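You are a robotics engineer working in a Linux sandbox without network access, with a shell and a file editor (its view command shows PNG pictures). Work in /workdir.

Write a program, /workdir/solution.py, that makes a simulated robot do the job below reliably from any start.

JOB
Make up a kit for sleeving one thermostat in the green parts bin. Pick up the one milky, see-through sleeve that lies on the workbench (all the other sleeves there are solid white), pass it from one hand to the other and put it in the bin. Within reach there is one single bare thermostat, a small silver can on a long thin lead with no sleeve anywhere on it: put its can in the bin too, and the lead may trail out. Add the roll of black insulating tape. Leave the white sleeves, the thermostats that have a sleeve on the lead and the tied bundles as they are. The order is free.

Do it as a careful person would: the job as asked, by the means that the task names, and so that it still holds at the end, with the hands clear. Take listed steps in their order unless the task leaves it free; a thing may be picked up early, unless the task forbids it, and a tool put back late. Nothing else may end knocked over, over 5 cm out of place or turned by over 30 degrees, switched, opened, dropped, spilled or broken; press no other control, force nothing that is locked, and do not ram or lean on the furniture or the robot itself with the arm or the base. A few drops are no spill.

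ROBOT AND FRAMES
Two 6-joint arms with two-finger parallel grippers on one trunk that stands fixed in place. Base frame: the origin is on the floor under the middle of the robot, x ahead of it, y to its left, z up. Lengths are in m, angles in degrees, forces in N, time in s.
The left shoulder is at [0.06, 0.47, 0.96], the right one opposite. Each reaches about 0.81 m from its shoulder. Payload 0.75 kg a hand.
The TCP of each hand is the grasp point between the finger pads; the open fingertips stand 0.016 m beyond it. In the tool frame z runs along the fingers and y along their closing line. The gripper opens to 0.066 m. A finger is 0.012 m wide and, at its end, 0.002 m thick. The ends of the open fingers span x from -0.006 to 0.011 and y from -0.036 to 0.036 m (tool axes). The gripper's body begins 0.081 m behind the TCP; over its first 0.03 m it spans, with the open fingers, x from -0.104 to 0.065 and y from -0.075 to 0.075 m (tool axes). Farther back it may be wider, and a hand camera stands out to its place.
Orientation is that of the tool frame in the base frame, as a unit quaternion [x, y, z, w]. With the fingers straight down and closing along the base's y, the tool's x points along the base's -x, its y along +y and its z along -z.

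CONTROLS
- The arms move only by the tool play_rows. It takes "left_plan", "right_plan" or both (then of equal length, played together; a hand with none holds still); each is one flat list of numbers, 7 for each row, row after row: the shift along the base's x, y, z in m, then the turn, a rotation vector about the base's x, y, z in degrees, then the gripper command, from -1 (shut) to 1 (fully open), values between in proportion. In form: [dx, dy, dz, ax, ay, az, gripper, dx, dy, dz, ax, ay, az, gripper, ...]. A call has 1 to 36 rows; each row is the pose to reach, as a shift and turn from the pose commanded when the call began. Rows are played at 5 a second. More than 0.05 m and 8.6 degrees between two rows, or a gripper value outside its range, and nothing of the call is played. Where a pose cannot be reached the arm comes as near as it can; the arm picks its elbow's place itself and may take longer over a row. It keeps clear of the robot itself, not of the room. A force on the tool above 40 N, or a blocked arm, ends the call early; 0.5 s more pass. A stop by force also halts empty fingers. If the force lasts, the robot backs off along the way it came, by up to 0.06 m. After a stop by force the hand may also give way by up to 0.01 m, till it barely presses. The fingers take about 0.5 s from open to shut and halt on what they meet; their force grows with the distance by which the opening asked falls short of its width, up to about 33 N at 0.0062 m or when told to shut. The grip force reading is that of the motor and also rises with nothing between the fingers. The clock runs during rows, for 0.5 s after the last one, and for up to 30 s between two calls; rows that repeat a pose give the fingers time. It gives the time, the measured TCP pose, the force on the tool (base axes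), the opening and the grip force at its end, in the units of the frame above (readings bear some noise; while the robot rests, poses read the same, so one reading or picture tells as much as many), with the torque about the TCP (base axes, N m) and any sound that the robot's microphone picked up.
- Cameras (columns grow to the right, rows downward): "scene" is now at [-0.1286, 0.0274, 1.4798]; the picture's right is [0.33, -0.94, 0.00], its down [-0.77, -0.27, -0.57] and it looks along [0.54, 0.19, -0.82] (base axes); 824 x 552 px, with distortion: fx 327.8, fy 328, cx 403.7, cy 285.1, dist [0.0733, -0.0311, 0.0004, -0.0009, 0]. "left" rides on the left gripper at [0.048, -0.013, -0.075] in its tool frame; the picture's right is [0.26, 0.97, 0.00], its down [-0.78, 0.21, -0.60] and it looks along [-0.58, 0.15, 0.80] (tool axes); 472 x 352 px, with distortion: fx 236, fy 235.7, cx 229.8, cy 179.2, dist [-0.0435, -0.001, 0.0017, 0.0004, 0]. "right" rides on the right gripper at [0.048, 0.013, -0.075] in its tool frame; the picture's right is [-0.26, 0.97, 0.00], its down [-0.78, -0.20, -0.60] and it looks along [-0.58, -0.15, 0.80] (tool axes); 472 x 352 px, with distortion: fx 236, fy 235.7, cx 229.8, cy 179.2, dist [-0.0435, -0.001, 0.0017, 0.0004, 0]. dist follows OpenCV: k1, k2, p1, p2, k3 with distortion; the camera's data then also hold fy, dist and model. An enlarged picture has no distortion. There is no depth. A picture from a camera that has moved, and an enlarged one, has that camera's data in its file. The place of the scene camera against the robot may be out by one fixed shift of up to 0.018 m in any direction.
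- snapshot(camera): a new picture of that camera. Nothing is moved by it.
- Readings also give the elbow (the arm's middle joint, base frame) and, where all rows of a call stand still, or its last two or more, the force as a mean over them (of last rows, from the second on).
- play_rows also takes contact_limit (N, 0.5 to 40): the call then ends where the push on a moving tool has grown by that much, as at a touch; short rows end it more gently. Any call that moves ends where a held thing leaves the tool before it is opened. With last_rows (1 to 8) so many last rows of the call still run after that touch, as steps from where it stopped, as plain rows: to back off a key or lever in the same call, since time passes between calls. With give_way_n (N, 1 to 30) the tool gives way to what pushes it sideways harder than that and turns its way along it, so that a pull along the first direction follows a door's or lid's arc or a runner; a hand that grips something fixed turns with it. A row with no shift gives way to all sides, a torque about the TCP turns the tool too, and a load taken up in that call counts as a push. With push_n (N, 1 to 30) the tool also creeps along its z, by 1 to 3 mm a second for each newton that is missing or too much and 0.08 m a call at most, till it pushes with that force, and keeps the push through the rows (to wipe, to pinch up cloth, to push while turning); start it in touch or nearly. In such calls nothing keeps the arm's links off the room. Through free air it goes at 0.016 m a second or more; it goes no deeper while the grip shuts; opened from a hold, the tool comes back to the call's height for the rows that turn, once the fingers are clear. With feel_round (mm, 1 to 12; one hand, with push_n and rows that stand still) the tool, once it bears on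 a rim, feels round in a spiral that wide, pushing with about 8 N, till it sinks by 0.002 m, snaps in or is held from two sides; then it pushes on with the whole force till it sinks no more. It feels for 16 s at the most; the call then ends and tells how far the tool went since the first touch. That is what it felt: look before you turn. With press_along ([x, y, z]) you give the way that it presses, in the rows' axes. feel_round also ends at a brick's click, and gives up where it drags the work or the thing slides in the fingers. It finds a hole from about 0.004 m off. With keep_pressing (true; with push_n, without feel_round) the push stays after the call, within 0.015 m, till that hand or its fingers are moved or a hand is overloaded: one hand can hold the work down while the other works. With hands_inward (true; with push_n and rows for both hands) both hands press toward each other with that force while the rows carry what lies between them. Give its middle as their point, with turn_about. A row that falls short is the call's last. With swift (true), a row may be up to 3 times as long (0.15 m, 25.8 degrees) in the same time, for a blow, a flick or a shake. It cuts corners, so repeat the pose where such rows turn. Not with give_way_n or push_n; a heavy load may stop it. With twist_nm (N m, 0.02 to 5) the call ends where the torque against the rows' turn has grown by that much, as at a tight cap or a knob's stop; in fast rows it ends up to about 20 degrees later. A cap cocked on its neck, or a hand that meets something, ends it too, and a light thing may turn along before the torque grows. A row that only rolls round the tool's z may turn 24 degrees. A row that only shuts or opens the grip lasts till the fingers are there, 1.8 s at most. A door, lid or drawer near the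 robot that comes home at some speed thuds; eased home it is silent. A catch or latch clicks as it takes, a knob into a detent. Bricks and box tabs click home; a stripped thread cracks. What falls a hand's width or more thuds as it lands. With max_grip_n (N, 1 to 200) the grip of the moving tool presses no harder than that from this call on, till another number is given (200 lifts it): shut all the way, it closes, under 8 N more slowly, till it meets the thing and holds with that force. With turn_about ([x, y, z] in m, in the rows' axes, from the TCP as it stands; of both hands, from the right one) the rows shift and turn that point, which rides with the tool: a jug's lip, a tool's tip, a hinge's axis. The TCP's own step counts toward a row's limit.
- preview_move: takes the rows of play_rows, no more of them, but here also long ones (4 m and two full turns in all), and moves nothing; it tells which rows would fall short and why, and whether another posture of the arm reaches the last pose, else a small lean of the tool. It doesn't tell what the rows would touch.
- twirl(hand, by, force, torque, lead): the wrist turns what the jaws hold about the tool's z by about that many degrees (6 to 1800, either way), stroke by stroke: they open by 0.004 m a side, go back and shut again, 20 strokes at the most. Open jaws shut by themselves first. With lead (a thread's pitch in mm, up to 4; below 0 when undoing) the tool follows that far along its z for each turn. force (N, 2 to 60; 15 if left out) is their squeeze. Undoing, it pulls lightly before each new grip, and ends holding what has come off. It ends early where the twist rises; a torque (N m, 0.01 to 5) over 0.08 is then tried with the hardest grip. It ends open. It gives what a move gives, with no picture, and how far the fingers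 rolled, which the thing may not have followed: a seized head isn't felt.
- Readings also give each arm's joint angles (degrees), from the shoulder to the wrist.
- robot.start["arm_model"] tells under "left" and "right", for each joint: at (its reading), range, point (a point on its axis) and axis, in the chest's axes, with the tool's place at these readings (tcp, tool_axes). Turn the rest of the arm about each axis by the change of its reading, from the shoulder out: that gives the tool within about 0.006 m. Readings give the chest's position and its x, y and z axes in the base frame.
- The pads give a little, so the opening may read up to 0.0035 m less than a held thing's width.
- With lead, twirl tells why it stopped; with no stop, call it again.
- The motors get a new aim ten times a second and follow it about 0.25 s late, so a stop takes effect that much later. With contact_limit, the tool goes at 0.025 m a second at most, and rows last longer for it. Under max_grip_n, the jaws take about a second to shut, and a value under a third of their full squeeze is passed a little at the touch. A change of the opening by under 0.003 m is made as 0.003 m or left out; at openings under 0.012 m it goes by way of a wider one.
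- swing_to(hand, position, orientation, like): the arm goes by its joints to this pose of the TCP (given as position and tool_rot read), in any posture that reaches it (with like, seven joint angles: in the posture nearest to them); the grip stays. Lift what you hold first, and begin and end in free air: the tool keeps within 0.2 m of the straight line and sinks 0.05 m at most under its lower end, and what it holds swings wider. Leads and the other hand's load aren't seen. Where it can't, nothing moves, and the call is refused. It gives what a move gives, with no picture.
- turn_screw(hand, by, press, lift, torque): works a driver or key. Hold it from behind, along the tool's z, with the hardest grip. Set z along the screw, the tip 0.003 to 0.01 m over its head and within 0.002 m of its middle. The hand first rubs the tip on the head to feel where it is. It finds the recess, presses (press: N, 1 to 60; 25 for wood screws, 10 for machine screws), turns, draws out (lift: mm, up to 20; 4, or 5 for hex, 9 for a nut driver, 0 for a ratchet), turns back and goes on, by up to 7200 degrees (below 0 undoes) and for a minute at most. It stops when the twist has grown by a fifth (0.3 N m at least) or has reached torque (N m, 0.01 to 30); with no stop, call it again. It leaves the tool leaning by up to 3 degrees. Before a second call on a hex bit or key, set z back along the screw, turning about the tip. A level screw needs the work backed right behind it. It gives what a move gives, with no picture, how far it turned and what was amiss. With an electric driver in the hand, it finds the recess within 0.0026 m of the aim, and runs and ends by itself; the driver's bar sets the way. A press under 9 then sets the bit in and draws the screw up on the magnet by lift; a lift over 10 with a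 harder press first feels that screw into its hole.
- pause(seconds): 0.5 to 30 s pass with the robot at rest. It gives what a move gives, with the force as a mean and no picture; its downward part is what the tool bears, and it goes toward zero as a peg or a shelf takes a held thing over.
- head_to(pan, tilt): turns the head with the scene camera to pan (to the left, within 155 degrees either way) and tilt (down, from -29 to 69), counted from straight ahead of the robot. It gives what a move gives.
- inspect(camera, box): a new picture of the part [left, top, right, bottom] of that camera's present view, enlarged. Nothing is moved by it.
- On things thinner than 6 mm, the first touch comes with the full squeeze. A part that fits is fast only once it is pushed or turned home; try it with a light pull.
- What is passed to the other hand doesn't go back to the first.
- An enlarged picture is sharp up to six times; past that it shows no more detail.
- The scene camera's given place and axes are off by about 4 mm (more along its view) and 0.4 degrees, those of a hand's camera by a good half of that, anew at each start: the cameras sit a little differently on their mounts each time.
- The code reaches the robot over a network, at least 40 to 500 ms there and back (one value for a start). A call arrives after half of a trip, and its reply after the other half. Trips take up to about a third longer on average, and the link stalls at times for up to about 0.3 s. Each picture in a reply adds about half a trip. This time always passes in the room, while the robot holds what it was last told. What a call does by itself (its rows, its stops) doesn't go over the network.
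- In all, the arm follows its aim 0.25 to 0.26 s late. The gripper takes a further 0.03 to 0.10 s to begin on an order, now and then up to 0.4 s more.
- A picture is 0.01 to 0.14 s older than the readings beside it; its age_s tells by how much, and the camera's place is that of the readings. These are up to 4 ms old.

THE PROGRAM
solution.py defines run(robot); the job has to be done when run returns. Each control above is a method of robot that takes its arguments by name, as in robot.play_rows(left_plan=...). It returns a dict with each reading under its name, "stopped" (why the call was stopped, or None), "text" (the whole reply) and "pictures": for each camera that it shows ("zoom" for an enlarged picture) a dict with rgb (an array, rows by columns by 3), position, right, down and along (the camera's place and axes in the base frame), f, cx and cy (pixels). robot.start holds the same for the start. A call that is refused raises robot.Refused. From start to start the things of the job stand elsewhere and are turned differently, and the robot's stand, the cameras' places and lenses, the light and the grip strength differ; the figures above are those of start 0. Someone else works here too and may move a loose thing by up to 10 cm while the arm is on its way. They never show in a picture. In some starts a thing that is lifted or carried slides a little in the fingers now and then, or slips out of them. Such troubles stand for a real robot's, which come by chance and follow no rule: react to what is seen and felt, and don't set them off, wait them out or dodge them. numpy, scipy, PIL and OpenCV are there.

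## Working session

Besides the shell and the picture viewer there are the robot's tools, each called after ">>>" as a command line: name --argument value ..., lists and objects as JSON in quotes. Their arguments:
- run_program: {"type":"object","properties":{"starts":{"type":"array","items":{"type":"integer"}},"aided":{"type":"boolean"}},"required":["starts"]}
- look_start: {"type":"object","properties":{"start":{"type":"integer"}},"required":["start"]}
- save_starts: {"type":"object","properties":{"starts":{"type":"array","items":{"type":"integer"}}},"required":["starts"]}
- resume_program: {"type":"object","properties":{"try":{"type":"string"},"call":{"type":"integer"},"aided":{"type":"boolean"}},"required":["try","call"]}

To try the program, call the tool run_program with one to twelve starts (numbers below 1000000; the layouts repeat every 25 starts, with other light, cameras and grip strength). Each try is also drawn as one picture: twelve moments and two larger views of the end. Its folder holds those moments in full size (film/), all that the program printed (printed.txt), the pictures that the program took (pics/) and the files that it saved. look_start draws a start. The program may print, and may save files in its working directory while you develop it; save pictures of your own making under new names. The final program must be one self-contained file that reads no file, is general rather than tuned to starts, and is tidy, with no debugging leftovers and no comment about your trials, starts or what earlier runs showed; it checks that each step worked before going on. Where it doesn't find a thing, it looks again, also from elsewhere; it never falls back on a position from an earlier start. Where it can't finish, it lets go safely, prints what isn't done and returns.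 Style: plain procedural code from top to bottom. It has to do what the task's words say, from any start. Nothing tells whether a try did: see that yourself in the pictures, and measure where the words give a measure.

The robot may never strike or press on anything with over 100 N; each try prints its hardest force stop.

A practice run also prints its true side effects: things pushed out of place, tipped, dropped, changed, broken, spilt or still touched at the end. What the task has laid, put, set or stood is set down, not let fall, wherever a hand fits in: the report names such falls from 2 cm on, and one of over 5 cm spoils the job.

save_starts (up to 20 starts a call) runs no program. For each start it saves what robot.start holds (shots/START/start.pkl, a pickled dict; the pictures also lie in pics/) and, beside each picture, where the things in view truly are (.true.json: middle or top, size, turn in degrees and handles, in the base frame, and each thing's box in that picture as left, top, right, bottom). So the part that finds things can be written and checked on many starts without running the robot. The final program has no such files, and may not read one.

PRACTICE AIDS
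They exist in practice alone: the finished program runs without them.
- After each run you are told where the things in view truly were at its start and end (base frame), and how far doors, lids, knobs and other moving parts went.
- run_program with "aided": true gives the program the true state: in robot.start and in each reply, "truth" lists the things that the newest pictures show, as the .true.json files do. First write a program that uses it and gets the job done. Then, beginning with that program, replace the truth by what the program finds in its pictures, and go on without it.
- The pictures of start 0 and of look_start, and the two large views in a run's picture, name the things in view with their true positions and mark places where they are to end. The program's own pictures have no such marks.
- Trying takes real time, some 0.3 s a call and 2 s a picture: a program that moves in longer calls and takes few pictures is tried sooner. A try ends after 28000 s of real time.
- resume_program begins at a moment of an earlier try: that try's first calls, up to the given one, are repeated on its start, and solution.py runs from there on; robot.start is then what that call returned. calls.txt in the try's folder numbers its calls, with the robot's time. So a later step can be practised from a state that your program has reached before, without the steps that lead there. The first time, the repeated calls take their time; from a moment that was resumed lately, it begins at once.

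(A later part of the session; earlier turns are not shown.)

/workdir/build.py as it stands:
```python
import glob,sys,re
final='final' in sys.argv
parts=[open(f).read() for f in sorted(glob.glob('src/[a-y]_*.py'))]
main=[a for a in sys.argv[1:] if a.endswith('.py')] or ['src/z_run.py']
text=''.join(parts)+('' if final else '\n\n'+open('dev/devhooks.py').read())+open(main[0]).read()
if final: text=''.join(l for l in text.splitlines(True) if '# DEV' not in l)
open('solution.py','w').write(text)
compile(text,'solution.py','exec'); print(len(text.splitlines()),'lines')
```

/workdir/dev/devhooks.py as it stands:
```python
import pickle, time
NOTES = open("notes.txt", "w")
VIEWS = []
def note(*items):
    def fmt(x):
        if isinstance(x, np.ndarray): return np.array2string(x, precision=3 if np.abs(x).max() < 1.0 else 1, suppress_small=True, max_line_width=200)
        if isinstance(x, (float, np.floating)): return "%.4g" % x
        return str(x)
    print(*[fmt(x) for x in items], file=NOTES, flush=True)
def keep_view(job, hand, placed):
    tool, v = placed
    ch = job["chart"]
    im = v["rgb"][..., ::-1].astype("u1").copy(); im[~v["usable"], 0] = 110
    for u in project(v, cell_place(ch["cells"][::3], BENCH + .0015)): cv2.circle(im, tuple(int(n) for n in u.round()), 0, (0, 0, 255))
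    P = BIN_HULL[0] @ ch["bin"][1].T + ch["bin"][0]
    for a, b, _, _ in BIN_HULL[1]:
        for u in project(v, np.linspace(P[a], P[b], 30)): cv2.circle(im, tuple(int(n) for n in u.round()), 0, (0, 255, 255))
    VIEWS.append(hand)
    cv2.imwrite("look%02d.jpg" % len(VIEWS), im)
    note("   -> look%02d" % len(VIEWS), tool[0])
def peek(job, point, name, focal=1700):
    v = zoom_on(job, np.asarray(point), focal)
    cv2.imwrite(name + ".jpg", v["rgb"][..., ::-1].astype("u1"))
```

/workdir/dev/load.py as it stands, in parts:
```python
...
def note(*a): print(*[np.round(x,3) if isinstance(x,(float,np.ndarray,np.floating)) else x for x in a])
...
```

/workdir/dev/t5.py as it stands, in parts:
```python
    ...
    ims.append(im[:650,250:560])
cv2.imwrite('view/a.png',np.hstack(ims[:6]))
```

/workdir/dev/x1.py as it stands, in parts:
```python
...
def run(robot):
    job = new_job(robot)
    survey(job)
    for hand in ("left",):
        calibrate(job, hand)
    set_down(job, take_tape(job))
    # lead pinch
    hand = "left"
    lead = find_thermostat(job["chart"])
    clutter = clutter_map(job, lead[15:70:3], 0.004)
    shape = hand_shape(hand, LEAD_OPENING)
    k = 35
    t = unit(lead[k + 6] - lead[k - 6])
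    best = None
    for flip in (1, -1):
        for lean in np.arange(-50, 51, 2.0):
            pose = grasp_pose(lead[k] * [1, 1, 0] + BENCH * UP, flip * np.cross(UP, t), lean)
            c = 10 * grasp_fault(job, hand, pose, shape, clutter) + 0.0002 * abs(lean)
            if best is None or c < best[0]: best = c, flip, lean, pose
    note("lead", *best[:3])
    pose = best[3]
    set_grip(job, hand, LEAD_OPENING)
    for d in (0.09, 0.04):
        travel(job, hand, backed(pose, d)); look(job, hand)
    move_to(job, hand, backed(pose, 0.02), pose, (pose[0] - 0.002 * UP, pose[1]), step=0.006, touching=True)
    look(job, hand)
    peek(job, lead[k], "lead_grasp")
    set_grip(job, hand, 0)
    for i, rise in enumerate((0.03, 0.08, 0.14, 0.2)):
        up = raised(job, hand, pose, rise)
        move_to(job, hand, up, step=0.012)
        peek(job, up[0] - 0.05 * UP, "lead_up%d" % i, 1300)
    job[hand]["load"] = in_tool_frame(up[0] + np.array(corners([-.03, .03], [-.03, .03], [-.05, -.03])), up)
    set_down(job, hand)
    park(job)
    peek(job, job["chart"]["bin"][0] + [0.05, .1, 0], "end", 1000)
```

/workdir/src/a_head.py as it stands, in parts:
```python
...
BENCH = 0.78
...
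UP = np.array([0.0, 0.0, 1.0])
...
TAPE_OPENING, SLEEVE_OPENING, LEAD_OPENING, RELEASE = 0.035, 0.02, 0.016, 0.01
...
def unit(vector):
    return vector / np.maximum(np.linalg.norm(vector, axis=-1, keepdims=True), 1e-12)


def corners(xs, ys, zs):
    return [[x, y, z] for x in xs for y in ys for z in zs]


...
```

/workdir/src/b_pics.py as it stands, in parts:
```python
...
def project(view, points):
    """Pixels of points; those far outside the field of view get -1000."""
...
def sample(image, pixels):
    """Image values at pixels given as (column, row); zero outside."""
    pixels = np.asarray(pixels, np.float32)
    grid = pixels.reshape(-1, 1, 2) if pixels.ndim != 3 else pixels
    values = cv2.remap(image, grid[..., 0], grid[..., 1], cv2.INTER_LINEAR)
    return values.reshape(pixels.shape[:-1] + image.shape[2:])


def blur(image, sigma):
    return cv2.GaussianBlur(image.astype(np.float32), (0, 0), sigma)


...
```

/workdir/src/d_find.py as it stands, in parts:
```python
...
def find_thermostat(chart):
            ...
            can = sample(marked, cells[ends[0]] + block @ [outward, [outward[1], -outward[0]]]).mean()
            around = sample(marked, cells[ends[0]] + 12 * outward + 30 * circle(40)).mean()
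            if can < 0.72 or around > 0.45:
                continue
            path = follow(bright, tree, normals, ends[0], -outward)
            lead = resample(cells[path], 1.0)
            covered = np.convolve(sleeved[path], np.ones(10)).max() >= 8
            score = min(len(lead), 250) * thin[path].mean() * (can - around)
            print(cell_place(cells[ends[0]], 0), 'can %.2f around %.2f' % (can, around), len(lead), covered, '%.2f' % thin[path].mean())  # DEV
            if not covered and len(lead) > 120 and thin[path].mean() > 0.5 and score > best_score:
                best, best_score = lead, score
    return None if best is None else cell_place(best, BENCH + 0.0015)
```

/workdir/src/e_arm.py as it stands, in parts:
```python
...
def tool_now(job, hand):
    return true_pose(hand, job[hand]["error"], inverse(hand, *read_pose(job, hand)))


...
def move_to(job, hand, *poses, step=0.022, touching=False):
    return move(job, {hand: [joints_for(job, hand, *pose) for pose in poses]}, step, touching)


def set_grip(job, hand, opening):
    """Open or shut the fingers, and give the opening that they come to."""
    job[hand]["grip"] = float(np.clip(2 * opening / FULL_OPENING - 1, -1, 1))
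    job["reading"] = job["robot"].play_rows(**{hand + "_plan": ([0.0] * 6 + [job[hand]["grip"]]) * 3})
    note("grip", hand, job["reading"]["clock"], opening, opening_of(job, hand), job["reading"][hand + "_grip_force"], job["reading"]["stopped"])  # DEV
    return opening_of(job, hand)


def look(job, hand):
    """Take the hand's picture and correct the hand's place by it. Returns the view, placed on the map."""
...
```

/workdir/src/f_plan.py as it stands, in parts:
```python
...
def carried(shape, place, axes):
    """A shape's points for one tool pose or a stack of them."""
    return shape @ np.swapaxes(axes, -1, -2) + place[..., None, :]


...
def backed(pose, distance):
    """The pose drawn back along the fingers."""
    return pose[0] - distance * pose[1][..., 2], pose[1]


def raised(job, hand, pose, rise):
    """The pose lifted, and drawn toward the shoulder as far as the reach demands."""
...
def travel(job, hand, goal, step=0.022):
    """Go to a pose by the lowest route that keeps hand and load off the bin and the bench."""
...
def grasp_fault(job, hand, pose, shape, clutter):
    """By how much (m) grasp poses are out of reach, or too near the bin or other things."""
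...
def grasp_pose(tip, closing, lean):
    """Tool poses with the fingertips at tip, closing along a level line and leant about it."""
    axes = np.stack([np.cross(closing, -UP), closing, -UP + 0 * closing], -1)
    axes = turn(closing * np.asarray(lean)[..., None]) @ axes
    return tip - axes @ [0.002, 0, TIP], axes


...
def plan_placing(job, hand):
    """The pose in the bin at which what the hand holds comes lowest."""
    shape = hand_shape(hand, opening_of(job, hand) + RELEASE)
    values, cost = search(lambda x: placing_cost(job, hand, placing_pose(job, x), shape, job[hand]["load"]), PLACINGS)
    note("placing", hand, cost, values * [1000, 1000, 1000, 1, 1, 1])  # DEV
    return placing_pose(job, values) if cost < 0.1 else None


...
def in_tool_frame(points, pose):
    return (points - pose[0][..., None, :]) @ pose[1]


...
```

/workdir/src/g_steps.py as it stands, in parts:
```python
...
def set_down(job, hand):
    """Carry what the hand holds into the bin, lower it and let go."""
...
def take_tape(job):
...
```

```bash
cd /workdir; ls runs/008_start0; cat runs/008_start0/notes.txt; cat > dev/sheet.py <<'E'
import sys,cv2,numpy as np,glob
fs=[f for a in sys.argv[3:] for f in sorted(glob.glob(a))];cols=int(sys.argv[1]);w=int(sys.argv[2])
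ims=[]
for f in fs:
    im=cv2.imread(f);h=int(w*0.7);s=min(w/im.shape[1],h/im.shape[0]);im=cv2.resize(im,None,fx=s,fy=s,interpolation=cv2.INTER_AREA if s<1 else cv2.INTER_CUBIC)
    c=np.zeros((h,w,3),'u1');c[:im.shape[0],:im.shape[1]]=im[:h,:w];cv2.putText(c,f.split('/')[1][4:]+' '+f.split('/')[-1][:-4],(4,14),0,.45,(0,255,255));ims.append(c)
while len(ims)%cols: ims.append(ims[0]*0)
cv2.imwrite('view/a.png',np.vstack([np.hstack(ims[i:i+cols]) for i in range(0,len(ims),cols)]))
E
python3 dev/sheet.py 4 440 'runs/008_start0/look*.jpg'; cp view/a.png view/b.png; python3 dev/sheet.py 3 600 'runs/008_start0/tape*.jpg' 'runs/008_start0/in_bin*.jpg' 'runs/008_start0/lead*.jpg' 'runs/008_start0/end.jpg'
```

```text
calls.txt
end.jpg
film
film.png
in_bin10.jpg
in_bin5.jpg
lead_grasp.jpg
lead_up0.jpg
lead_up1.jpg
lead_up2.jpg
lead_up3.jpg
look01.jpg
look02.jpg
look03.jpg
look04.jpg
look05.jpg
look06.jpg
look07.jpg
look08.jpg
look09.jpg
look10.jpg
look11.jpg
notes.txt
pics
printed.txt
solution.py
tape_grasp.jpg
move left 4.8 [-0.9 -0.9 -0.8] [0.115 0.115 0.115] 0.066 False
move right 4.8 [ 0.2  2.7 -2.6] [-0.344 -0.    -0.115] 0.066 False
travel left 0 0.018
move left 13.9 [-0.7 -1.5 -2.5] [0.572 0.3   0.025] 0.066 False
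look left True [-5.3  7.8  0.9] [ 0.497  0.771 -0.656] [4.1 5.9 4.7] 372/434 0/0
   -> look01 [0.392 0.179 0.998]
travel left 0 0.018
move left 18.1 [ 3.2 -0.5  4.1] [-0.465 -0.9   -0.061] 0.066 False
look left True [-0.1  8.9  1. ] [-1.4 -0.5 -0.3] [2.1 2.1 2. ] 409/437 290/337
   -> look02 [0.441 0.141 0.985]
tape plan left 0.03501 [-44.3 -10.6  62.4  35.4 -12.8 -49.6 154.    0.7   2. ]
tape plan right 1.215 [-37.9  26.3  66.6  33.1  10.9  94.3 161.8  -0.8  25. ]
grip left 27.3 0.035 0.035 0.1 None
travel left 0 0.018
move left 34 [-0.5  1.6 -2.1] [-0.292  0.712  0.076] 0.035 False
look left True [-0.8 -1.9 -0.7] [-0.105 -0.027  0.016] [1.7 2.1 1.8] 376/616 0/0
   -> look03 [0.433 0.161 0.89 ]
tape seen [1.3 0.3 0. ]
travel left 0 0.018
move left 36.6 [ 1.1  1.  -0.2] [-0.53   0.28   0.211] 0.035 False
look left True [ 0.001 -0.761 -0.76 ] [ 0.019 -0.17   0.041] [1.4 2.1 1.6] 250/432 0/0
   -> look04 [0.435 0.16  0.842]
tape seen [ 0.853 -0.548  0.   ]
move left 39.8 [ 1.2  0.4 -0.1] [-0.073  0.072  0.005] 0.035 False
grip left 41.4 0 0.0137 33.1 None
move left 43.7 [-1.1  0.4 -1.9] [ 0.277  0.35  -0.195] 0.0136 False
placing left 0.03309 [-45.6  -6.9  61.   34.3 -11.9 -51.3]
travel left 0.18 0.018
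move left 52.5 [-1.1 -1.7 -1.4] [ 0.701 -0.032  0.114] 0.0136 False
look left True [0.6 1.7 0.3] [ 0.397  0.349 -0.068] [1.5 0.9 0.7] 70/86 260/460
   -> look05 [0.518 0.002 0.969]
move left 56.9 [-2.1 -0.7 -0. ] [ 0.024 -0.387 -0.066] 0.0136 False
grip left 59 0.0256 0.0256 0.1 None
move left 62.8 [-1.4 -2.4  0.1] [-0.128 -0.279 -0.244] 0.0256 False
look left True [ 0.151 -0.092  0.532] [ 0.087  0.117 -0.054] [1.2 0.8 0.7] 59/76 290/352
   -> look06 [0.517 0.    0.971]
lead 0.006 -1 30
grip left 65.8 0.016 0.0156 0.1 None
travel left 0.14 0.018
move left 75 [2.3 3.  0.4] [-0.527 -0.429 -0.002] 0.0156 False
look left True [ 3.  -0.2 -0.1] [-0.032 -0.195  0.022] [1.1 1.4 0.8] 350/472 176/176
   -> look07 [0.623 0.184 0.871]
travel left 0 0.01382
move left 77.4 [-2.3 -0.7 -0.5] [-0.034  0.156  0.038] 0.0156 False
look left True [ 0.45   0.276 -0.53 ] [-0.008  0.146 -0.121] [0.9 1.2 0.6] 248/292 148/148
   -> look08 [0.64  0.177 0.826]
move left 81 [ 3.3 -0.5  6.9] [-0.318 -0.772 -0.291] 0.0156 True
look left True [ 0.85   0.631 -0.147] [-0.309  0.088 -0.214] [0.925 0.877 0.646] 179/198 93/93
   -> look09 [0.666 0.175 0.798]
grip left 83.5 0 0 25.9 None
move left 85.4 [ 1.   0.4 -1.3] [-0.055 -0.087  0.042] 0 False
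move left 87.9 [-0.829  0.563 -0.755] [-0.076 -0.071 -0.114] 0 False
move left 90.6 [ 1.5 -1.9  2.8] [-0.412 -0.517 -0.453] 0 False
move left 93.3 [ 0.8 -0.8  3.7] [-0.237 -0.282  0.164] 0 False
placing left 0.01906 [-60.2   0.9  63.6  35.6  -5.4 142.6]
travel left 0 0.018
move left 97.9 [ 0.1  1.3 -1.5] [ 0.317  0.591 -0.097] 0 False
look left True [-1.2 -2.9  1.8] [0.279 0.473 0.248] [1.3 0.6 0.9] 566/694 302/403
   -> look10 [0.502 0.012 0.984]
move left 102.7 [0.7 1.8 0.2] [-0.14   0.417  0.254] 0 False
grip left 104.9 0.012 0.012 0.1 None
move left 108.8 [ 2.5  0.1 -2.4] [ 0.17  -0.052 -0.007] 0.012 False
look left True [ 0.213 -0.064 -0.141] [0.033 0.015 0.119] [1.9 0.7 0.9] 462/563 288/375
   -> look11 [0.506 0.013 0.981]
move left 119.5 [-3.8 -0.8 -0.3] [0.802 0.115 0.115] 0.012 False
move right 119.5 [-1.4 -1.4 -1.3] [-0.344 -0.573 -0.229] 0.066 False
```

View /workdir/view/a.png

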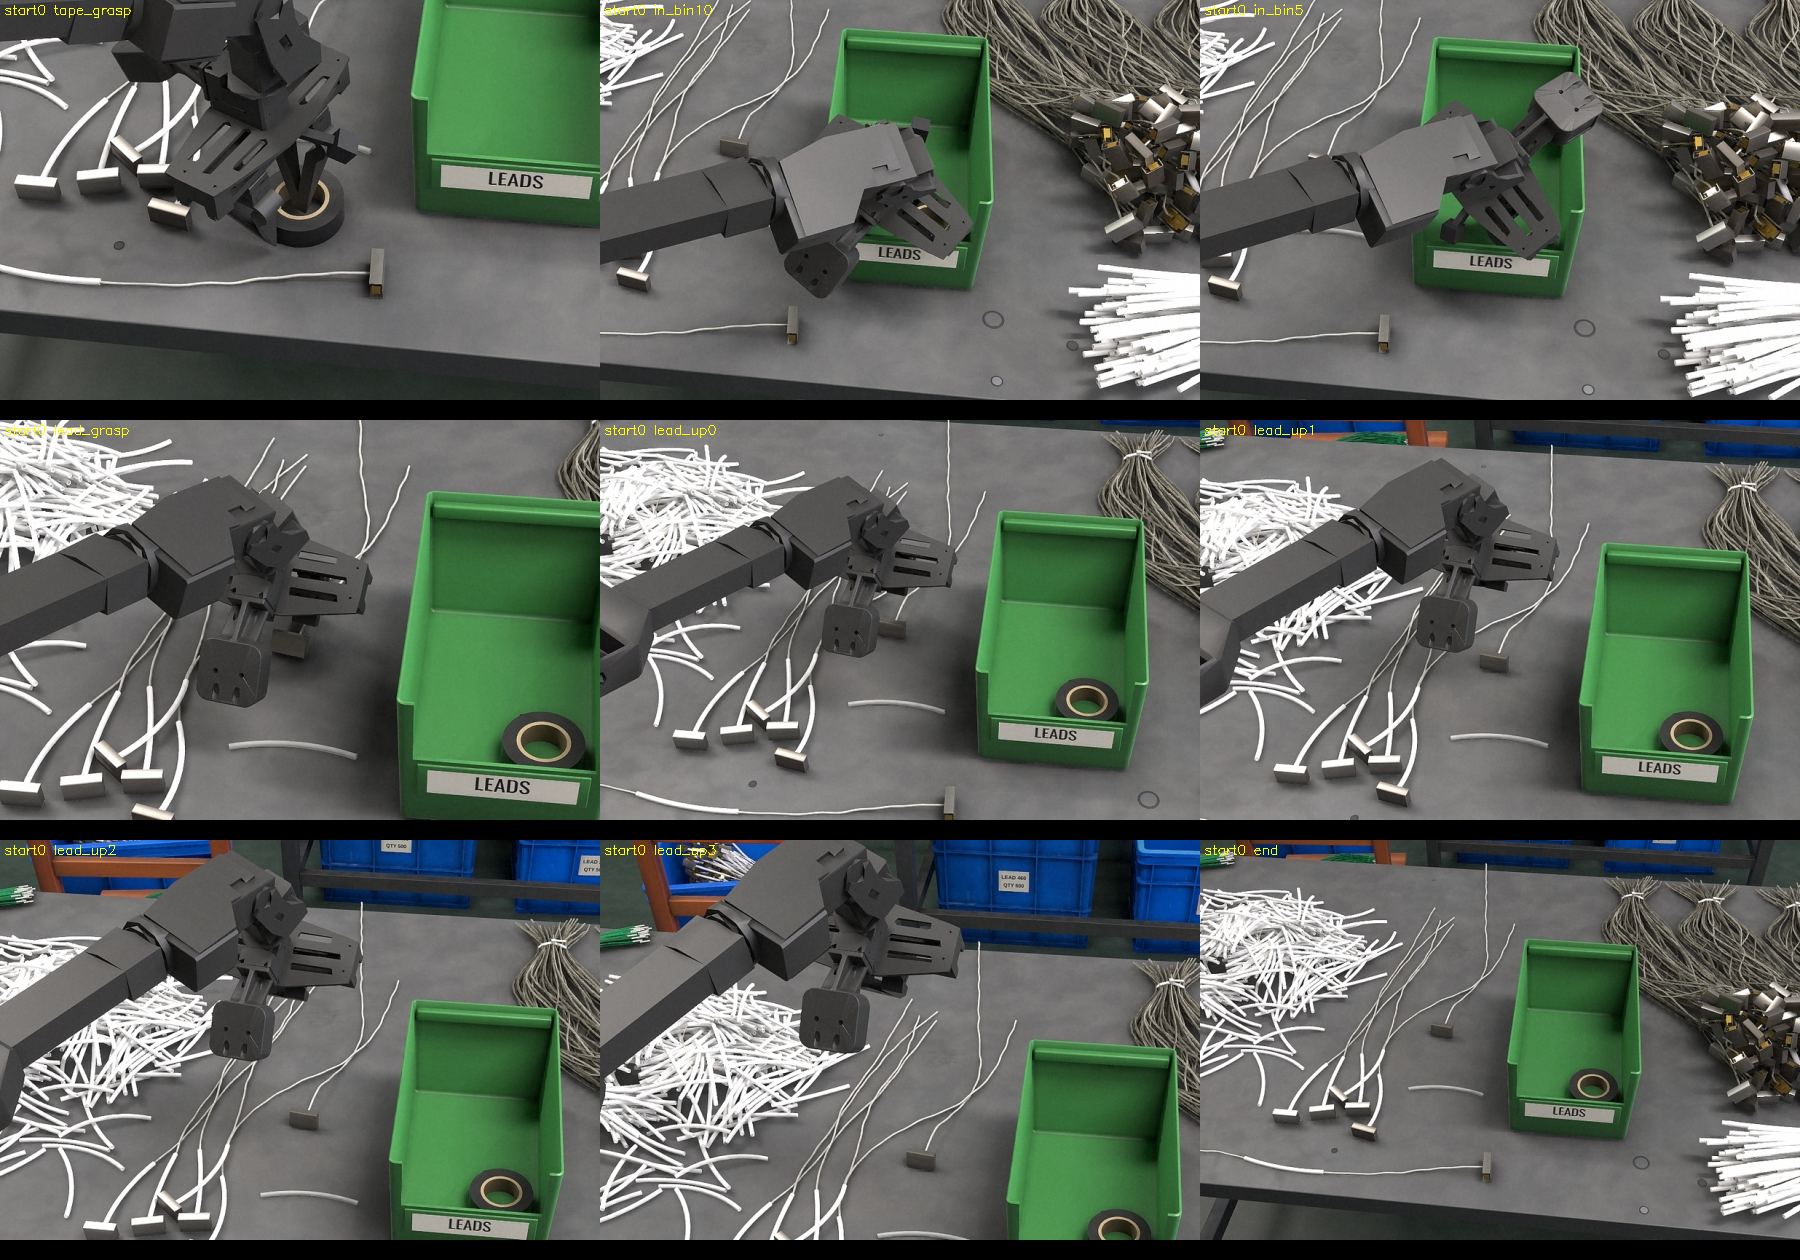

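View /workdir/view/b.png

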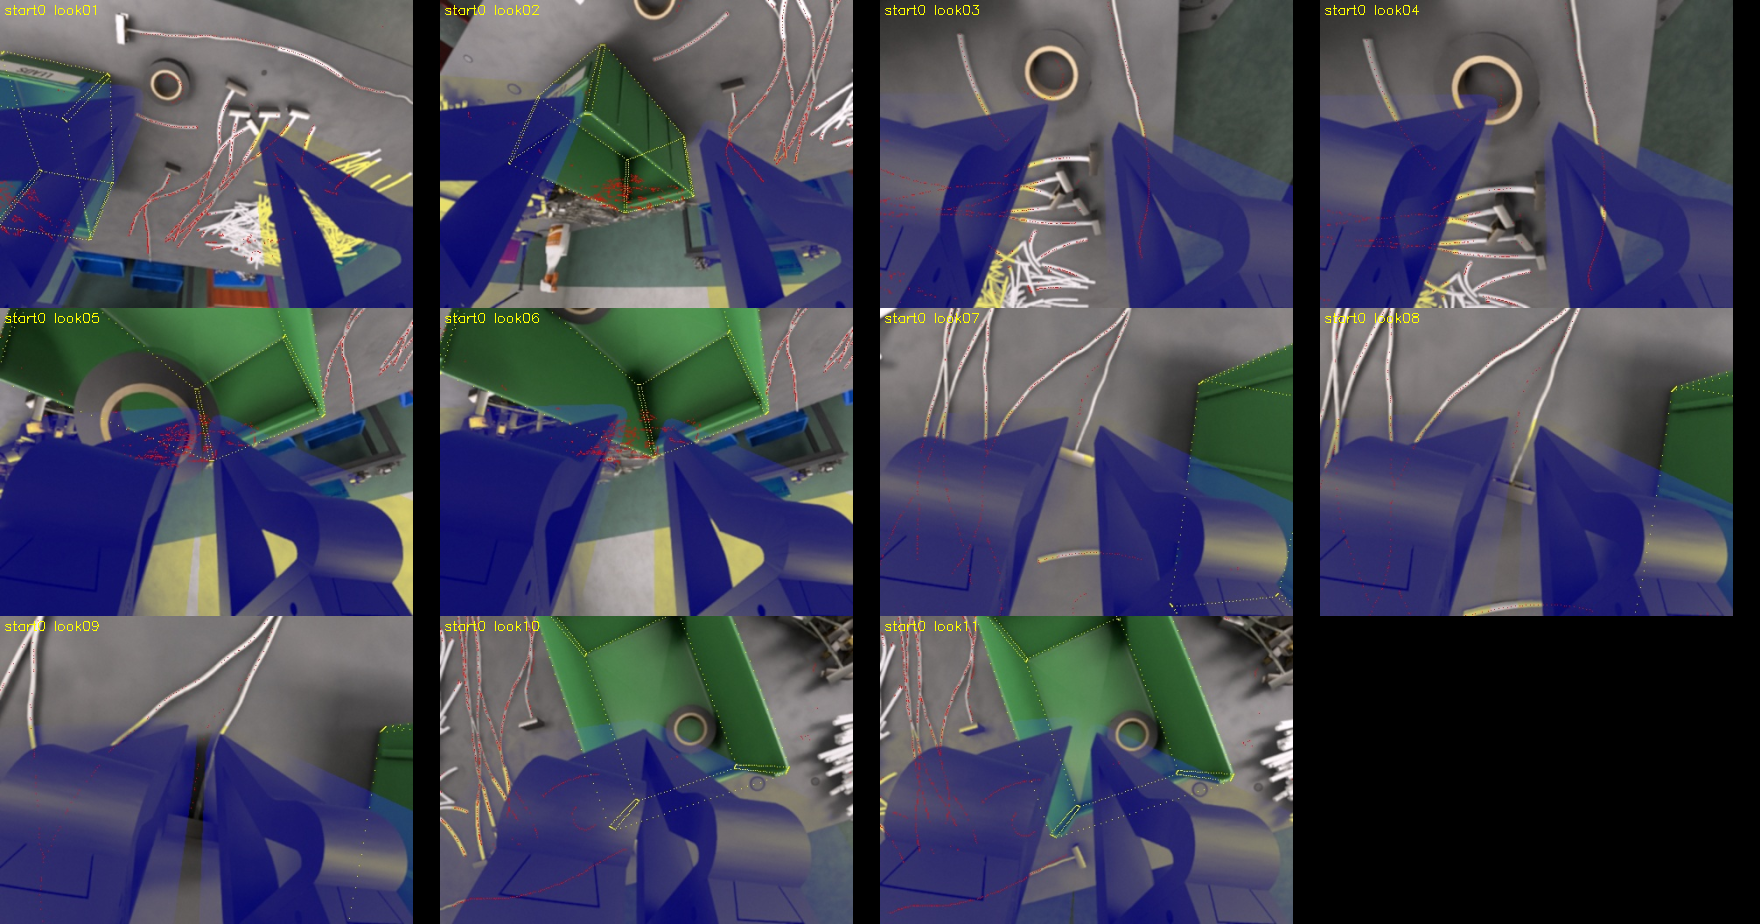

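```bash
cd /workdir; cat >> src/d_find.py <<'E'


def line_evidence(view, points):
    """How much each point looks like part of a bright line in a hand's picture (0 to 1), and if it is in sight."""
    grey = view["rgb"].mean(2)
    ridge = blur(grey, 1.0) / (cv2.medianBlur(grey.astype(np.uint8), 31) + 5.0) - 1
    pixels = project(view, points)
    return np.clip(sample(ridge, pixels) / 0.6, 0, 1), sample(view["usable"].astype(np.float32), pixels) > 0.99


def lead_in_space(chart, lead, view):
    """The first part of the lead, lifted off the map to where a hand's picture shows it too; None if it doesn't."""
    flat, eye = lead[:100], chart["view"]["place"]
    knots = np.array(corners(*[np.arange(0, 0.0201, 0.002)] * 3))
    shares = np.array([np.interp(np.arange(100), [0, 30, 60, 100], [*row, 0]) for row in np.eye(3)])
    shapes = flat + (knots @ shares)[..., None] * (eye - flat) / (eye[2] - BENCH)
    evidence, in_sight = line_evidence(view, shapes)
    share = (evidence * in_sight).sum(1) / np.maximum(in_sight.sum(1), 40)
    best = np.argmax(share - 100 * np.sum((knots - [0.009, 0.008, 0.003]) ** 2, 1))
    note("lead in space", knots[best] * 1000, share[best], in_sight[best].sum())  # DEV
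    return shapes[best] if share[best] > 0.5 else None
E
python3 - <<'E'
s=open('dev/x1.py').read()
s=s.replace("    set_down(job, take_tape(job))\n","")
a=s.index("    k = 35"); b=s.index("    look(job, hand)\n    peek(job, lead[k]")
s=s[:a]+'''    k = 32
    def plan(line):
        t = unit((line[k + 6] - line[k - 6]) * [1, 1, 0])
        best = None
        for flip in (1, -1):
            for lean in np.arange(-50, 51, 2.0):
                pose = grasp_pose(line[k] * [1, 1, 0] + (BENCH + 0.003) * UP, flip * np.cross(UP, t), lean)
                c = 10 * grasp_fault(job, hand, pose, shape, clutter) + 0.0002 * abs(lean)
                if best is None or c < best[0]: best = c, flip, lean, pose
        note("lead", *best[:3], line[k])
        return best[3]
    pose = plan(lead)
    set_grip(job, hand, LEAD_OPENING)
    for d in (0.09, 0.05):
        travel(job, hand, backed(pose, d)); pose = plan(lead_in_space(job["chart"], lead, look(job, hand)))
    move_to(job, hand, backed(pose, 0.02), pose, step=0.006, touching=True)
'''+s[b:]
open('dev/x1.py','w').write(s)
s=open('src/d_find.py').read()
s=s.replace("            print(cell_place","            note(cell_place")
open('src/d_find.py','w').write(s)
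E
python3 build.py dev/x1.py
```

```text
1083 lines
```

>>> run_program --starts '[0]'

```text
start 0: the program ran to its end; ended at 66 s after 37 calls; force stops 0; side effects: none; picture: runs/009_start0/film.png
truly, at the start (base frame, m): milky sleeve middle [0.524, 0.14, 0.782], turned -90.0 degrees; green parts bin middle [0.58, -0.02, 0.842], turned -90.0 degrees; thermostat middle [0.617, 0.164, 0.789], turned -104.0 degrees; insulating tape middle [0.456, 0.133, 0.789], turned -114.0 degrees; half-sleeved thermostat middle [0.402, 0.071, 0.789], turned 4.0 degrees; sleeved thermostat middle [0.438, 0.227, 0.789], turned -102.0 degrees; lead wire middle [0.39, 0.303, 0.782]; half-fitted sleeve middle [0.382, 0.313, 0.782], turned 84.0 degrees; sleeved thermostat middle [0.472, 0.243, 0.789], turned -82.0 degrees; sleeved thermostat middle [0.463, 0.286, 0.789], turned -76.0 degrees; fitted sleeve middle [0.491, 0.225, 0.785], turned 5.0 degrees; sleeved thermostat middle [0.489, 0.272, 0.789], turned -130.0 degrees; sleeved thermostat middle [0.451, 0.33, 0.789], turned -90.0 degrees; fitted sleeve middle [0.526, 0.253, 0.785], turned 12.0 degrees; fitted sleeve middle [0.537, 0.248, 0.788], turned -20.0 degrees; fitted sleeve middle [0.517, 0.29, 0.785], turned 0.0 degrees
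truly, at the end (base frame, m): milky sleeve middle [0.524, 0.14, 0.782], turned -90.0 degrees; green parts bin middle [0.58, -0.02, 0.843], turned -90.0 degrees; thermostat middle [0.508, -0.04, 0.791], turned -95.0 degrees; insulating tape middle [0.456, 0.133, 0.789], turned -114.0 degrees; wide sleeve bundle middle [0.428, -0.328, 0.809], turned -90.0 degrees; half-fitted sleeve middle [0.382, 0.313, 0.782], turned 84.0 degrees; lead wire middle [0.39, 0.303, 0.782]; sleeved thermostat middle [0.451, 0.33, 0.789], turned -90.0 degrees; sleeved thermostat middle [0.463, 0.286, 0.789], turned -76.0 degrees; sleeve middle [0.52, 0.483, 0.782], turned -44.0 degrees; sleeve middle [0.524, 0.462, 0.782], turned 132.0 degrees; sleeve middle [0.518, 0.389, 0.782], turned -157.0 degrees; fitted sleeve middle [0.504, 0.322, 0.785], turned -13.0 degrees; sleeved thermostat middle [0.438, 0.227, 0.789], turned -102.0 degrees; sleeve middle [0.547, 0.482, 0.784], turned -40.0 degrees; sleeved thermostat middle [0.489, 0.272, 0.789], turned -130.0 degrees
```

```bash
cd /workdir; R=runs/009_start0; cat $R/notes.txt; python3 dev/sheet.py 3 600 "$R/look0[456].jpg" "$R/lead*.jpg" "$R/in_bin*.jpg" "$R/look07.jpg" "$R/end.jpg"
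```

```text
move left 4.8 [-1.2 -1.4 -0.6] [ 0.229  0.229 -0.229] 0.066 False
move right 4.8 [ 0.3  2.7 -2.9] [-0.344  0.115 -0.229] 0.066 False
travel left 0 0.018
move left 13.8 [-0.3 -0.5 -2.5] [0.458 0.3   0.02 ] 0.066 False
look left True [-5.6  7.6  0.8] [ 0.535  0.682 -0.674] [4.  5.9 4.6] 386/441 0/0
   -> look01 [0.392 0.18  0.998]
travel left 0 0.018
move left 18.1 [ 2.8 -1.3  2.3] [-0.266 -0.804  0.181] 0.066 False
look left True [0.1 8.9 0.9] [-1.4 -0.5 -0.3] [2. 2. 2.] 417/433 299/346
   -> look02 [0.441 0.14  0.983]
[ 0.985 -0.09   0.   ] can 0.72 around 0.36 252 False 0.50
[ 0.983 -0.231  0.   ] can 0.85 around 0.44 265 False 0.36
[ 0.98  -0.112  0.   ] can 1.00 around 0.41 217 False 0.33
[ 0.979 -0.253  0.   ] can 0.76 around 0.42 253 False 0.48
[ 0.984 -0.09   0.   ] can 0.76 around 0.38 251 False 0.50
[ 0.984 -0.223  0.   ] can 0.81 around 0.40 262 True 0.18
[ 0.984 -0.223  0.   ] can 0.81 around 0.40 262 True 0.18
[0.635 0.177 0.   ] can 1.00 around 0.03 285 False 0.90
[0.403 0.094 0.   ] can 0.78 around 0.06 374 True 0.70
lead 0.006 1 -30 [0.667 0.174 0.781]
grip left 21.4 0.016 0.016 0 None
travel left 0 0.018
move left 24.9 [-1.   2.7 -2.8] [-0.085  0.708  0.157] 0.016 False
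look left True [ 0.9  0.6 -1.8] [ 0.215 -0.262 -0.015] [1.4 1.4 0.6] 492/664 111/111
   -> look03 [0.616 0.184 0.871]
lead in space [ 8. 18. 16.] 0.9728 69
lead 0.02608 1 -26 [0.647 0.17  0.799]
travel left 0 0.018
move left 27.2 [ 0.1  1.1 -0.8] [0.009 0.191 0.151] 0.016 False
look left True [ 0.766 -0.473  0.062] [0.021 0.091 0.1  ] [1.7 1.3 0.4] 290/335 110/110
   -> look04 [0.621 0.174 0.842]
lead in space [ 8. 18.  4.] 0.9776 41
lead 0.02608 1 -26 [0.648 0.17  0.799]
move left 31 [ 0.9 -1.1  1. ] [0.151 0.047 0.047] 0.016 True
look left True [-0.031 -0.01  -0.199] [-0.053  0.04  -0.015] [2.2 2.1 1.5] 89/119 0/0
   -> look05 [0.644 0.169 0.799]
grip left 33.4 0 0 27.7 None
move left 35.3 [ 0.243 -0.427 -0.936] [ 0.202  0.203 -0.007] 0 False
move left 37.9 [ 0.6 -0.5 -2.2] [-0.032  0.104 -0.164] 0 False
move left 40.6 [ 0.8 -0.2  5.7] [-0.521 -0.579 -0.264] 0 False
move left 43.3 [-0.1  1.  -1.6] [-0.061  0.235  0.317] 0 False
placing left 0.0163 [-62.  -15.8  61.   25.6 -16.6 -58.2]
travel left 0 0.018
move left 48.2 [-0.5 -2.1  0.1] [ 0.048 -0.311 -0.053] 0 False
look left False [-1.5 -0.5  1.1] [-0.221  0.377 -0.131] [1.6 1.6 1.2] 10/94 127/320
   -> look06 [ 0.497 -0.002  0.982]
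move left 53.2 [-2.2  0.3 -0.3] [ 0.405 -0.26   0.018] 0 False
grip left 55.1 0.012 0.012 0 None
move left 59 [-0.3 -2.3 -0.5] [ 0.072  0.083 -0.312] 0.012 False
look left False [-1.5 -0.6  1.8] [-0.087  0.279 -0.29 ] [1.5 1.8 1.1] 31/137 164/394
   -> look07 [ 0.497 -0.003  0.981]
move left 66 [1.  1.6 0.6] [0.115 0.229 0.344] 0.012 False
move right 66 [-0.8 -0.7 -1.9] [-0.344 -0.458  0.115] 0.066 False
```

View /workdir/view/a.png

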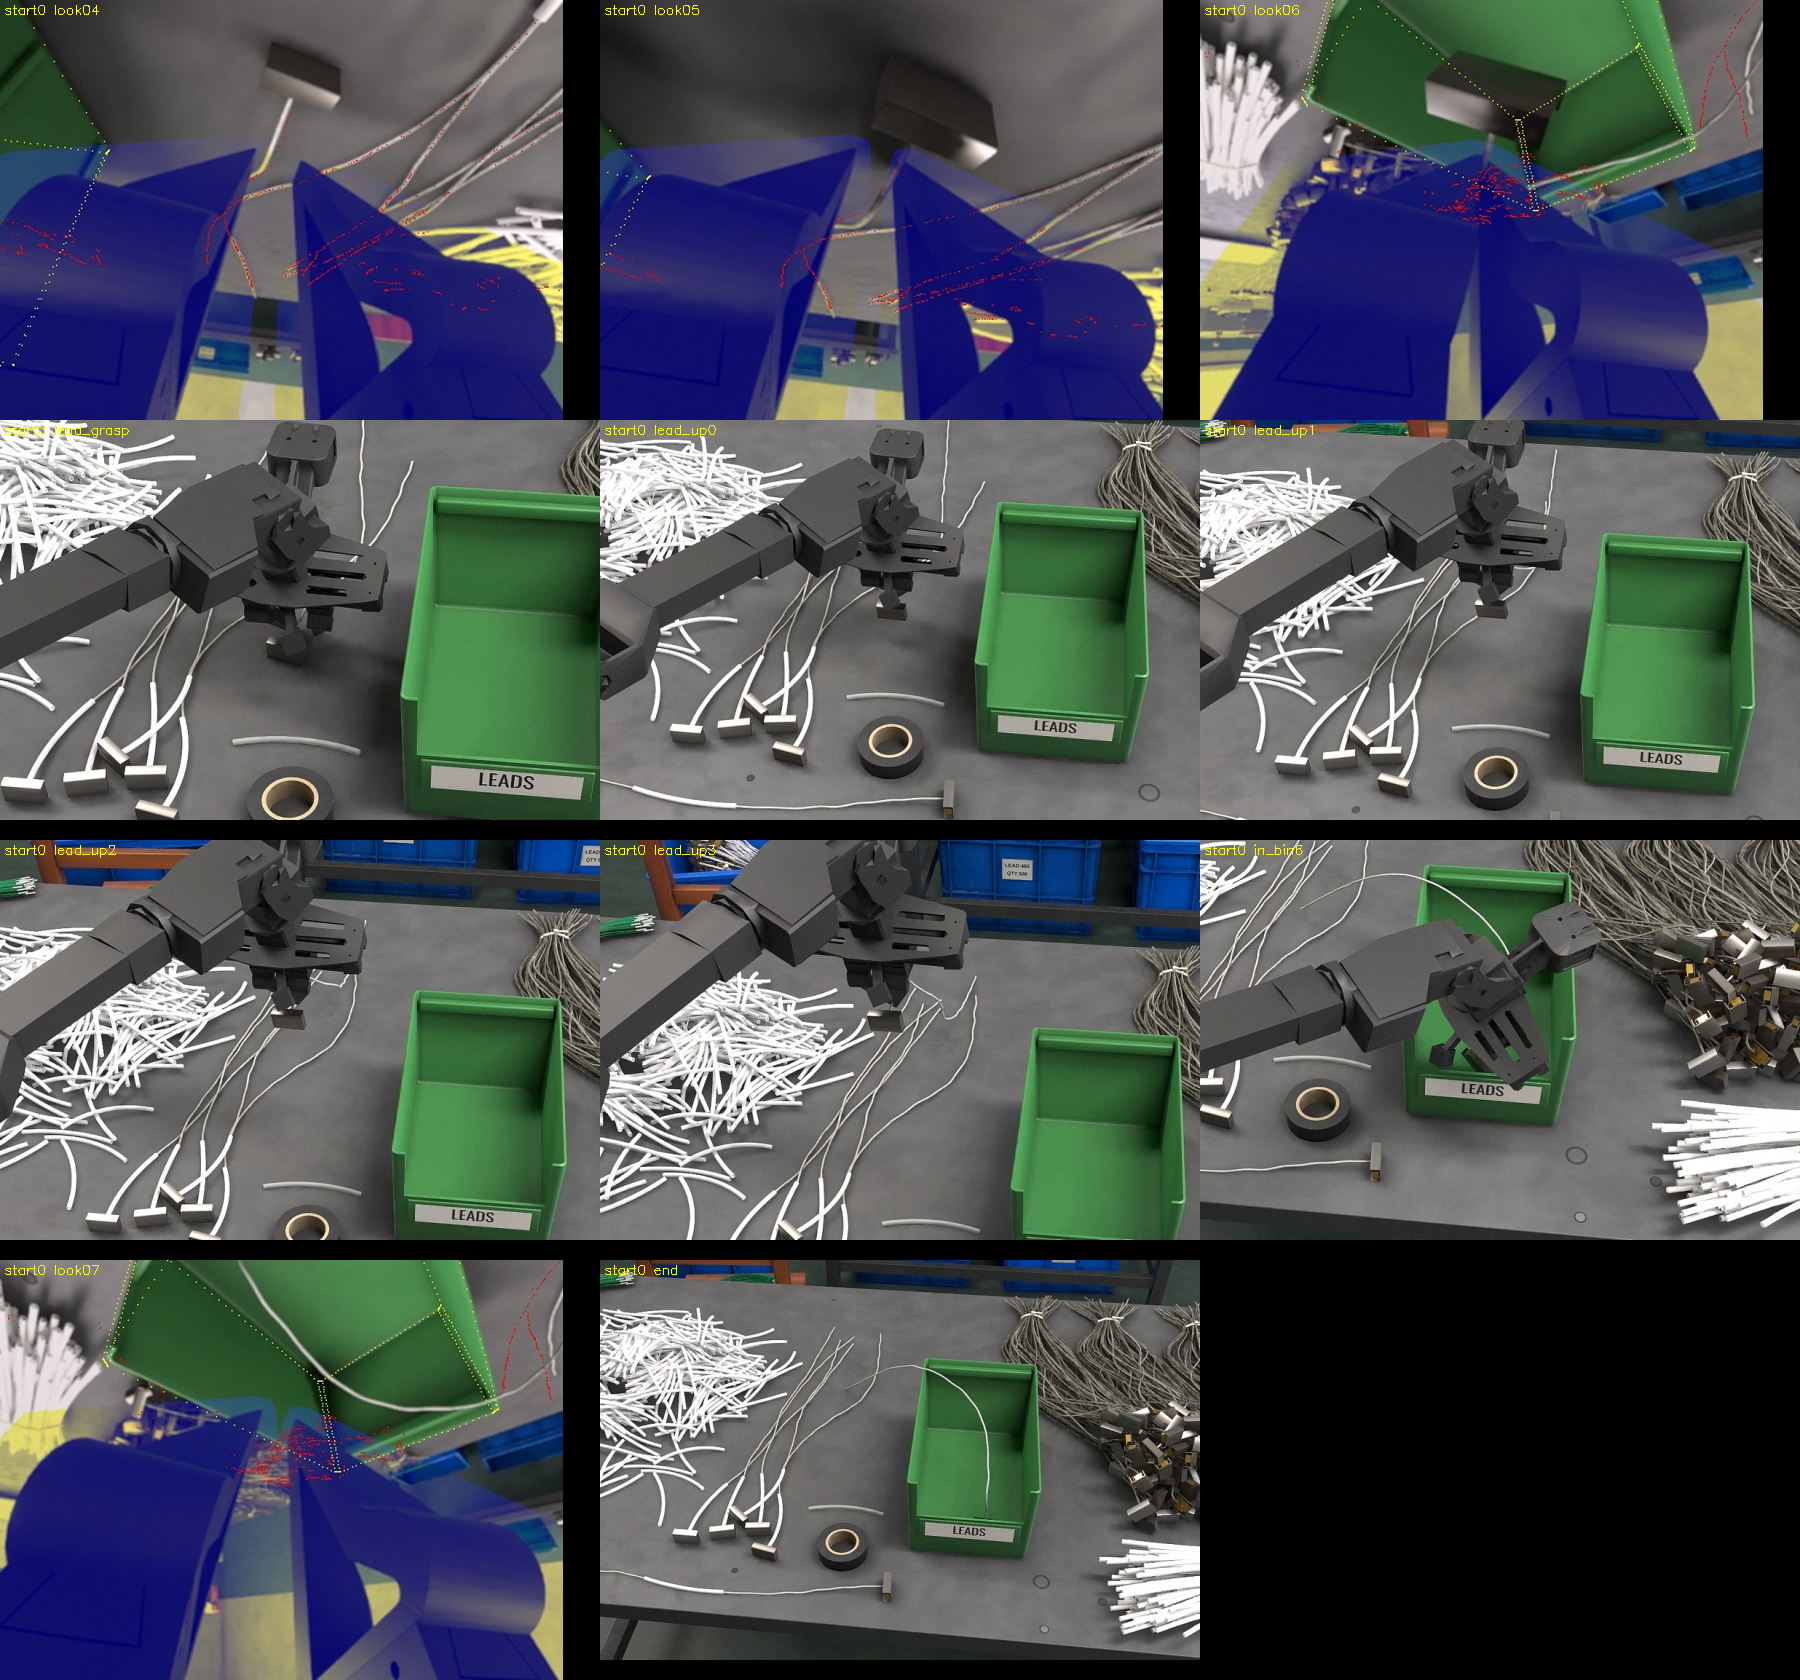

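```bash
cd /workdir; python3 - <<'E'
s=open('dev/x1.py').read()
s=s.replace("    # lead pinch\n","""    hand = take_tape(job)
    pose = plan_placing(job, hand)
    travel(job, hand, raised(job, hand, pose, 0.14)); move_to(job, hand, raised(job, hand, pose, 0.035))
    note("tape let go", carried(job[hand]["load"], *tool_now(job, hand))[:, 2].mean() - BENCH, carried(job[hand]["load"], *tool_now(job, hand))[:, 2].min() - BENCH)
    set_grip(job, hand, 0.026); job[hand]["load"] = np.zeros((0, 3)); move_to(job, hand, raised(job, hand, pose, 0.14))
""")
s=s.replace("k = 32","k = 62").replace("(BENCH + 0.003) * UP","(BENCH + 0.005) * UP").replace("lead[15:70:3]","lead[15:90:3]")
s=s.replace("""    job[hand]["load"] = in_tool_frame(up[0]""","""    look(job, hand)
    job[hand]["load"] = in_tool_frame(up[0]""")
s=s.replace("        peek(job, up[0] - 0.05 * UP","        note('truth', [t['centre'] for t in robot.snapshot(camera='left').get('truth', []) if t['name'] == 'thermostat'], tool_now(job, hand)[0] - job['chart']['bin'][0] + [.58, -.02, .78])\n        peek(job, up[0] - 0.05 * UP")
open('dev/x1.py','w').write(s)
E
python3 build.py dev/x1.py
```

```text
1089 lines
```

>>> run_program --starts '[0]' --aided true

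```text
start 0: the program crashed; ended at 61 s after 25 calls; force stops 0; side effects: none; picture: runs/010_start0/film.png
truly, at the start (base frame, m): milky sleeve middle [0.524, 0.14, 0.782], turned -90.0 degrees; green parts bin middle [0.58, -0.02, 0.842], turned -90.0 degrees; thermostat middle [0.617, 0.164, 0.789], turned -104.0 degrees; insulating tape middle [0.456, 0.133, 0.789], turned -114.0 degrees; half-sleeved thermostat middle [0.402, 0.071, 0.789], turned 4.0 degrees; sleeved thermostat middle [0.438, 0.227, 0.789], turned -102.0 degrees; lead wire middle [0.39, 0.303, 0.782]; half-fitted sleeve middle [0.382, 0.313, 0.782], turned 84.0 degrees; sleeved thermostat middle [0.472, 0.243, 0.789], turned -82.0 degrees; sleeved thermostat middle [0.463, 0.286, 0.789], turned -76.0 degrees; fitted sleeve middle [0.491, 0.225, 0.785], turned 5.0 degrees; sleeved thermostat middle [0.489, 0.272, 0.789], turned -130.0 degrees; sleeved thermostat middle [0.451, 0.33, 0.789], turned -90.0 degrees; fitted sleeve middle [0.526, 0.253, 0.785], turned 12.0 degrees; fitted sleeve middle [0.537, 0.248, 0.788], turned -20.0 degrees; fitted sleeve middle [0.517, 0.29, 0.785], turned 0.0 degrees
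truly, at the end (base frame, m): milky sleeve middle [0.524, 0.14, 0.782], turned -90.0 degrees; green parts bin middle [0.58, -0.02, 0.843], turned -90.0 degrees; insulating tape middle [0.558, -0.021, 0.793], turned 99.0 degrees; half-sleeved thermostat middle [0.402, 0.071, 0.789], turned 4.0 degrees; fitted sleeve middle [0.491, 0.225, 0.785], turned 5.0 degrees; sleeved thermostat middle [0.438, 0.227, 0.789], turned -102.0 degrees; lead wire middle [0.694, 0.172, 0.783]; fitted sleeve middle [0.537, 0.248, 0.788], turned -20.0 degrees; sleeved thermostat middle [0.472, 0.243, 0.789], turned -82.0 degrees; fitted sleeve middle [0.526, 0.253, 0.785], turned 12.0 degrees; lead wire middle [0.67, 0.227, 0.782]; sleeved thermostat middle [0.489, 0.272, 0.789], turned -130.0 degrees; thermostat bundle middle [0.79, -0.204, 0.837], turned -90.0 degrees; fitted sleeve middle [0.517, 0.29, 0.785], turned 0.0 degrees; sleeved thermostat middle [0.463, 0.286, 0.789], turned -76.0 degrees; lead wire middle [0.672, 0.26, 0.782]
Traceback (most recent call last):
  File "solution.py", line 1056, in run
    set_grip(job, hand, 0.026); job[hand]["load"] = np.zeros((0, 3)); move_to(job, hand, raised(job, hand, pose, 0.14))
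                                                                      ~~~~~~~^^^^^^^^^^^^^^^^^^^^^^^^^^^^^^^^^^^^^^^^^^
  File "solution.py", line 689, in move_to
    return move(job, {hand: [joints_for(job, hand, *pose) for pose in poses]}, step, touching)
  File "solution.py", line 674, in move
    job["reading"] = job["robot"].play_rows(**plans)
                     ~~~~~~~~~~~~~~~~~~~~~~^^^^^^^^^
Refused: row 1 steps farther than a row can; nothing moved
```

```bash
cd /workdir; tail -12 runs/010_start0/notes.txt
```

```text
look left True [ 0.448  0.573 -0.292] [0.057 0.071 0.051] [1.4 2.4 1.4] 126/189 72/72
   -> look04 [0.436 0.161 0.843]
tape seen [0.8 1.5 0. ]
move left 38.5 [ 0.017 -0.659 -0.276] [-0.051 -0.086 -0.445] 0.035 False
grip left 40.2 0 0.0128 33 None
move left 42.6 [-1.   0.1 -1.9] [ 0.113  0.037 -0.043] 0.0128 False
placing left 0.03076 [-57.2  17.4  63.1  36.4  -0.5  90.6]
travel left 0.16 0.018
move left 57 [-1.6 -0.9 -1.6] [-0.57   0.919 -0.031] 0.0127 False
move left 59.3 [-0.4  1.1 -1.4] [-0.348  0.379  0.083] 0.0127 False
tape let go 0.07316 0.04783
grip left 61.2 0.026 0.0257 0.1 None
```

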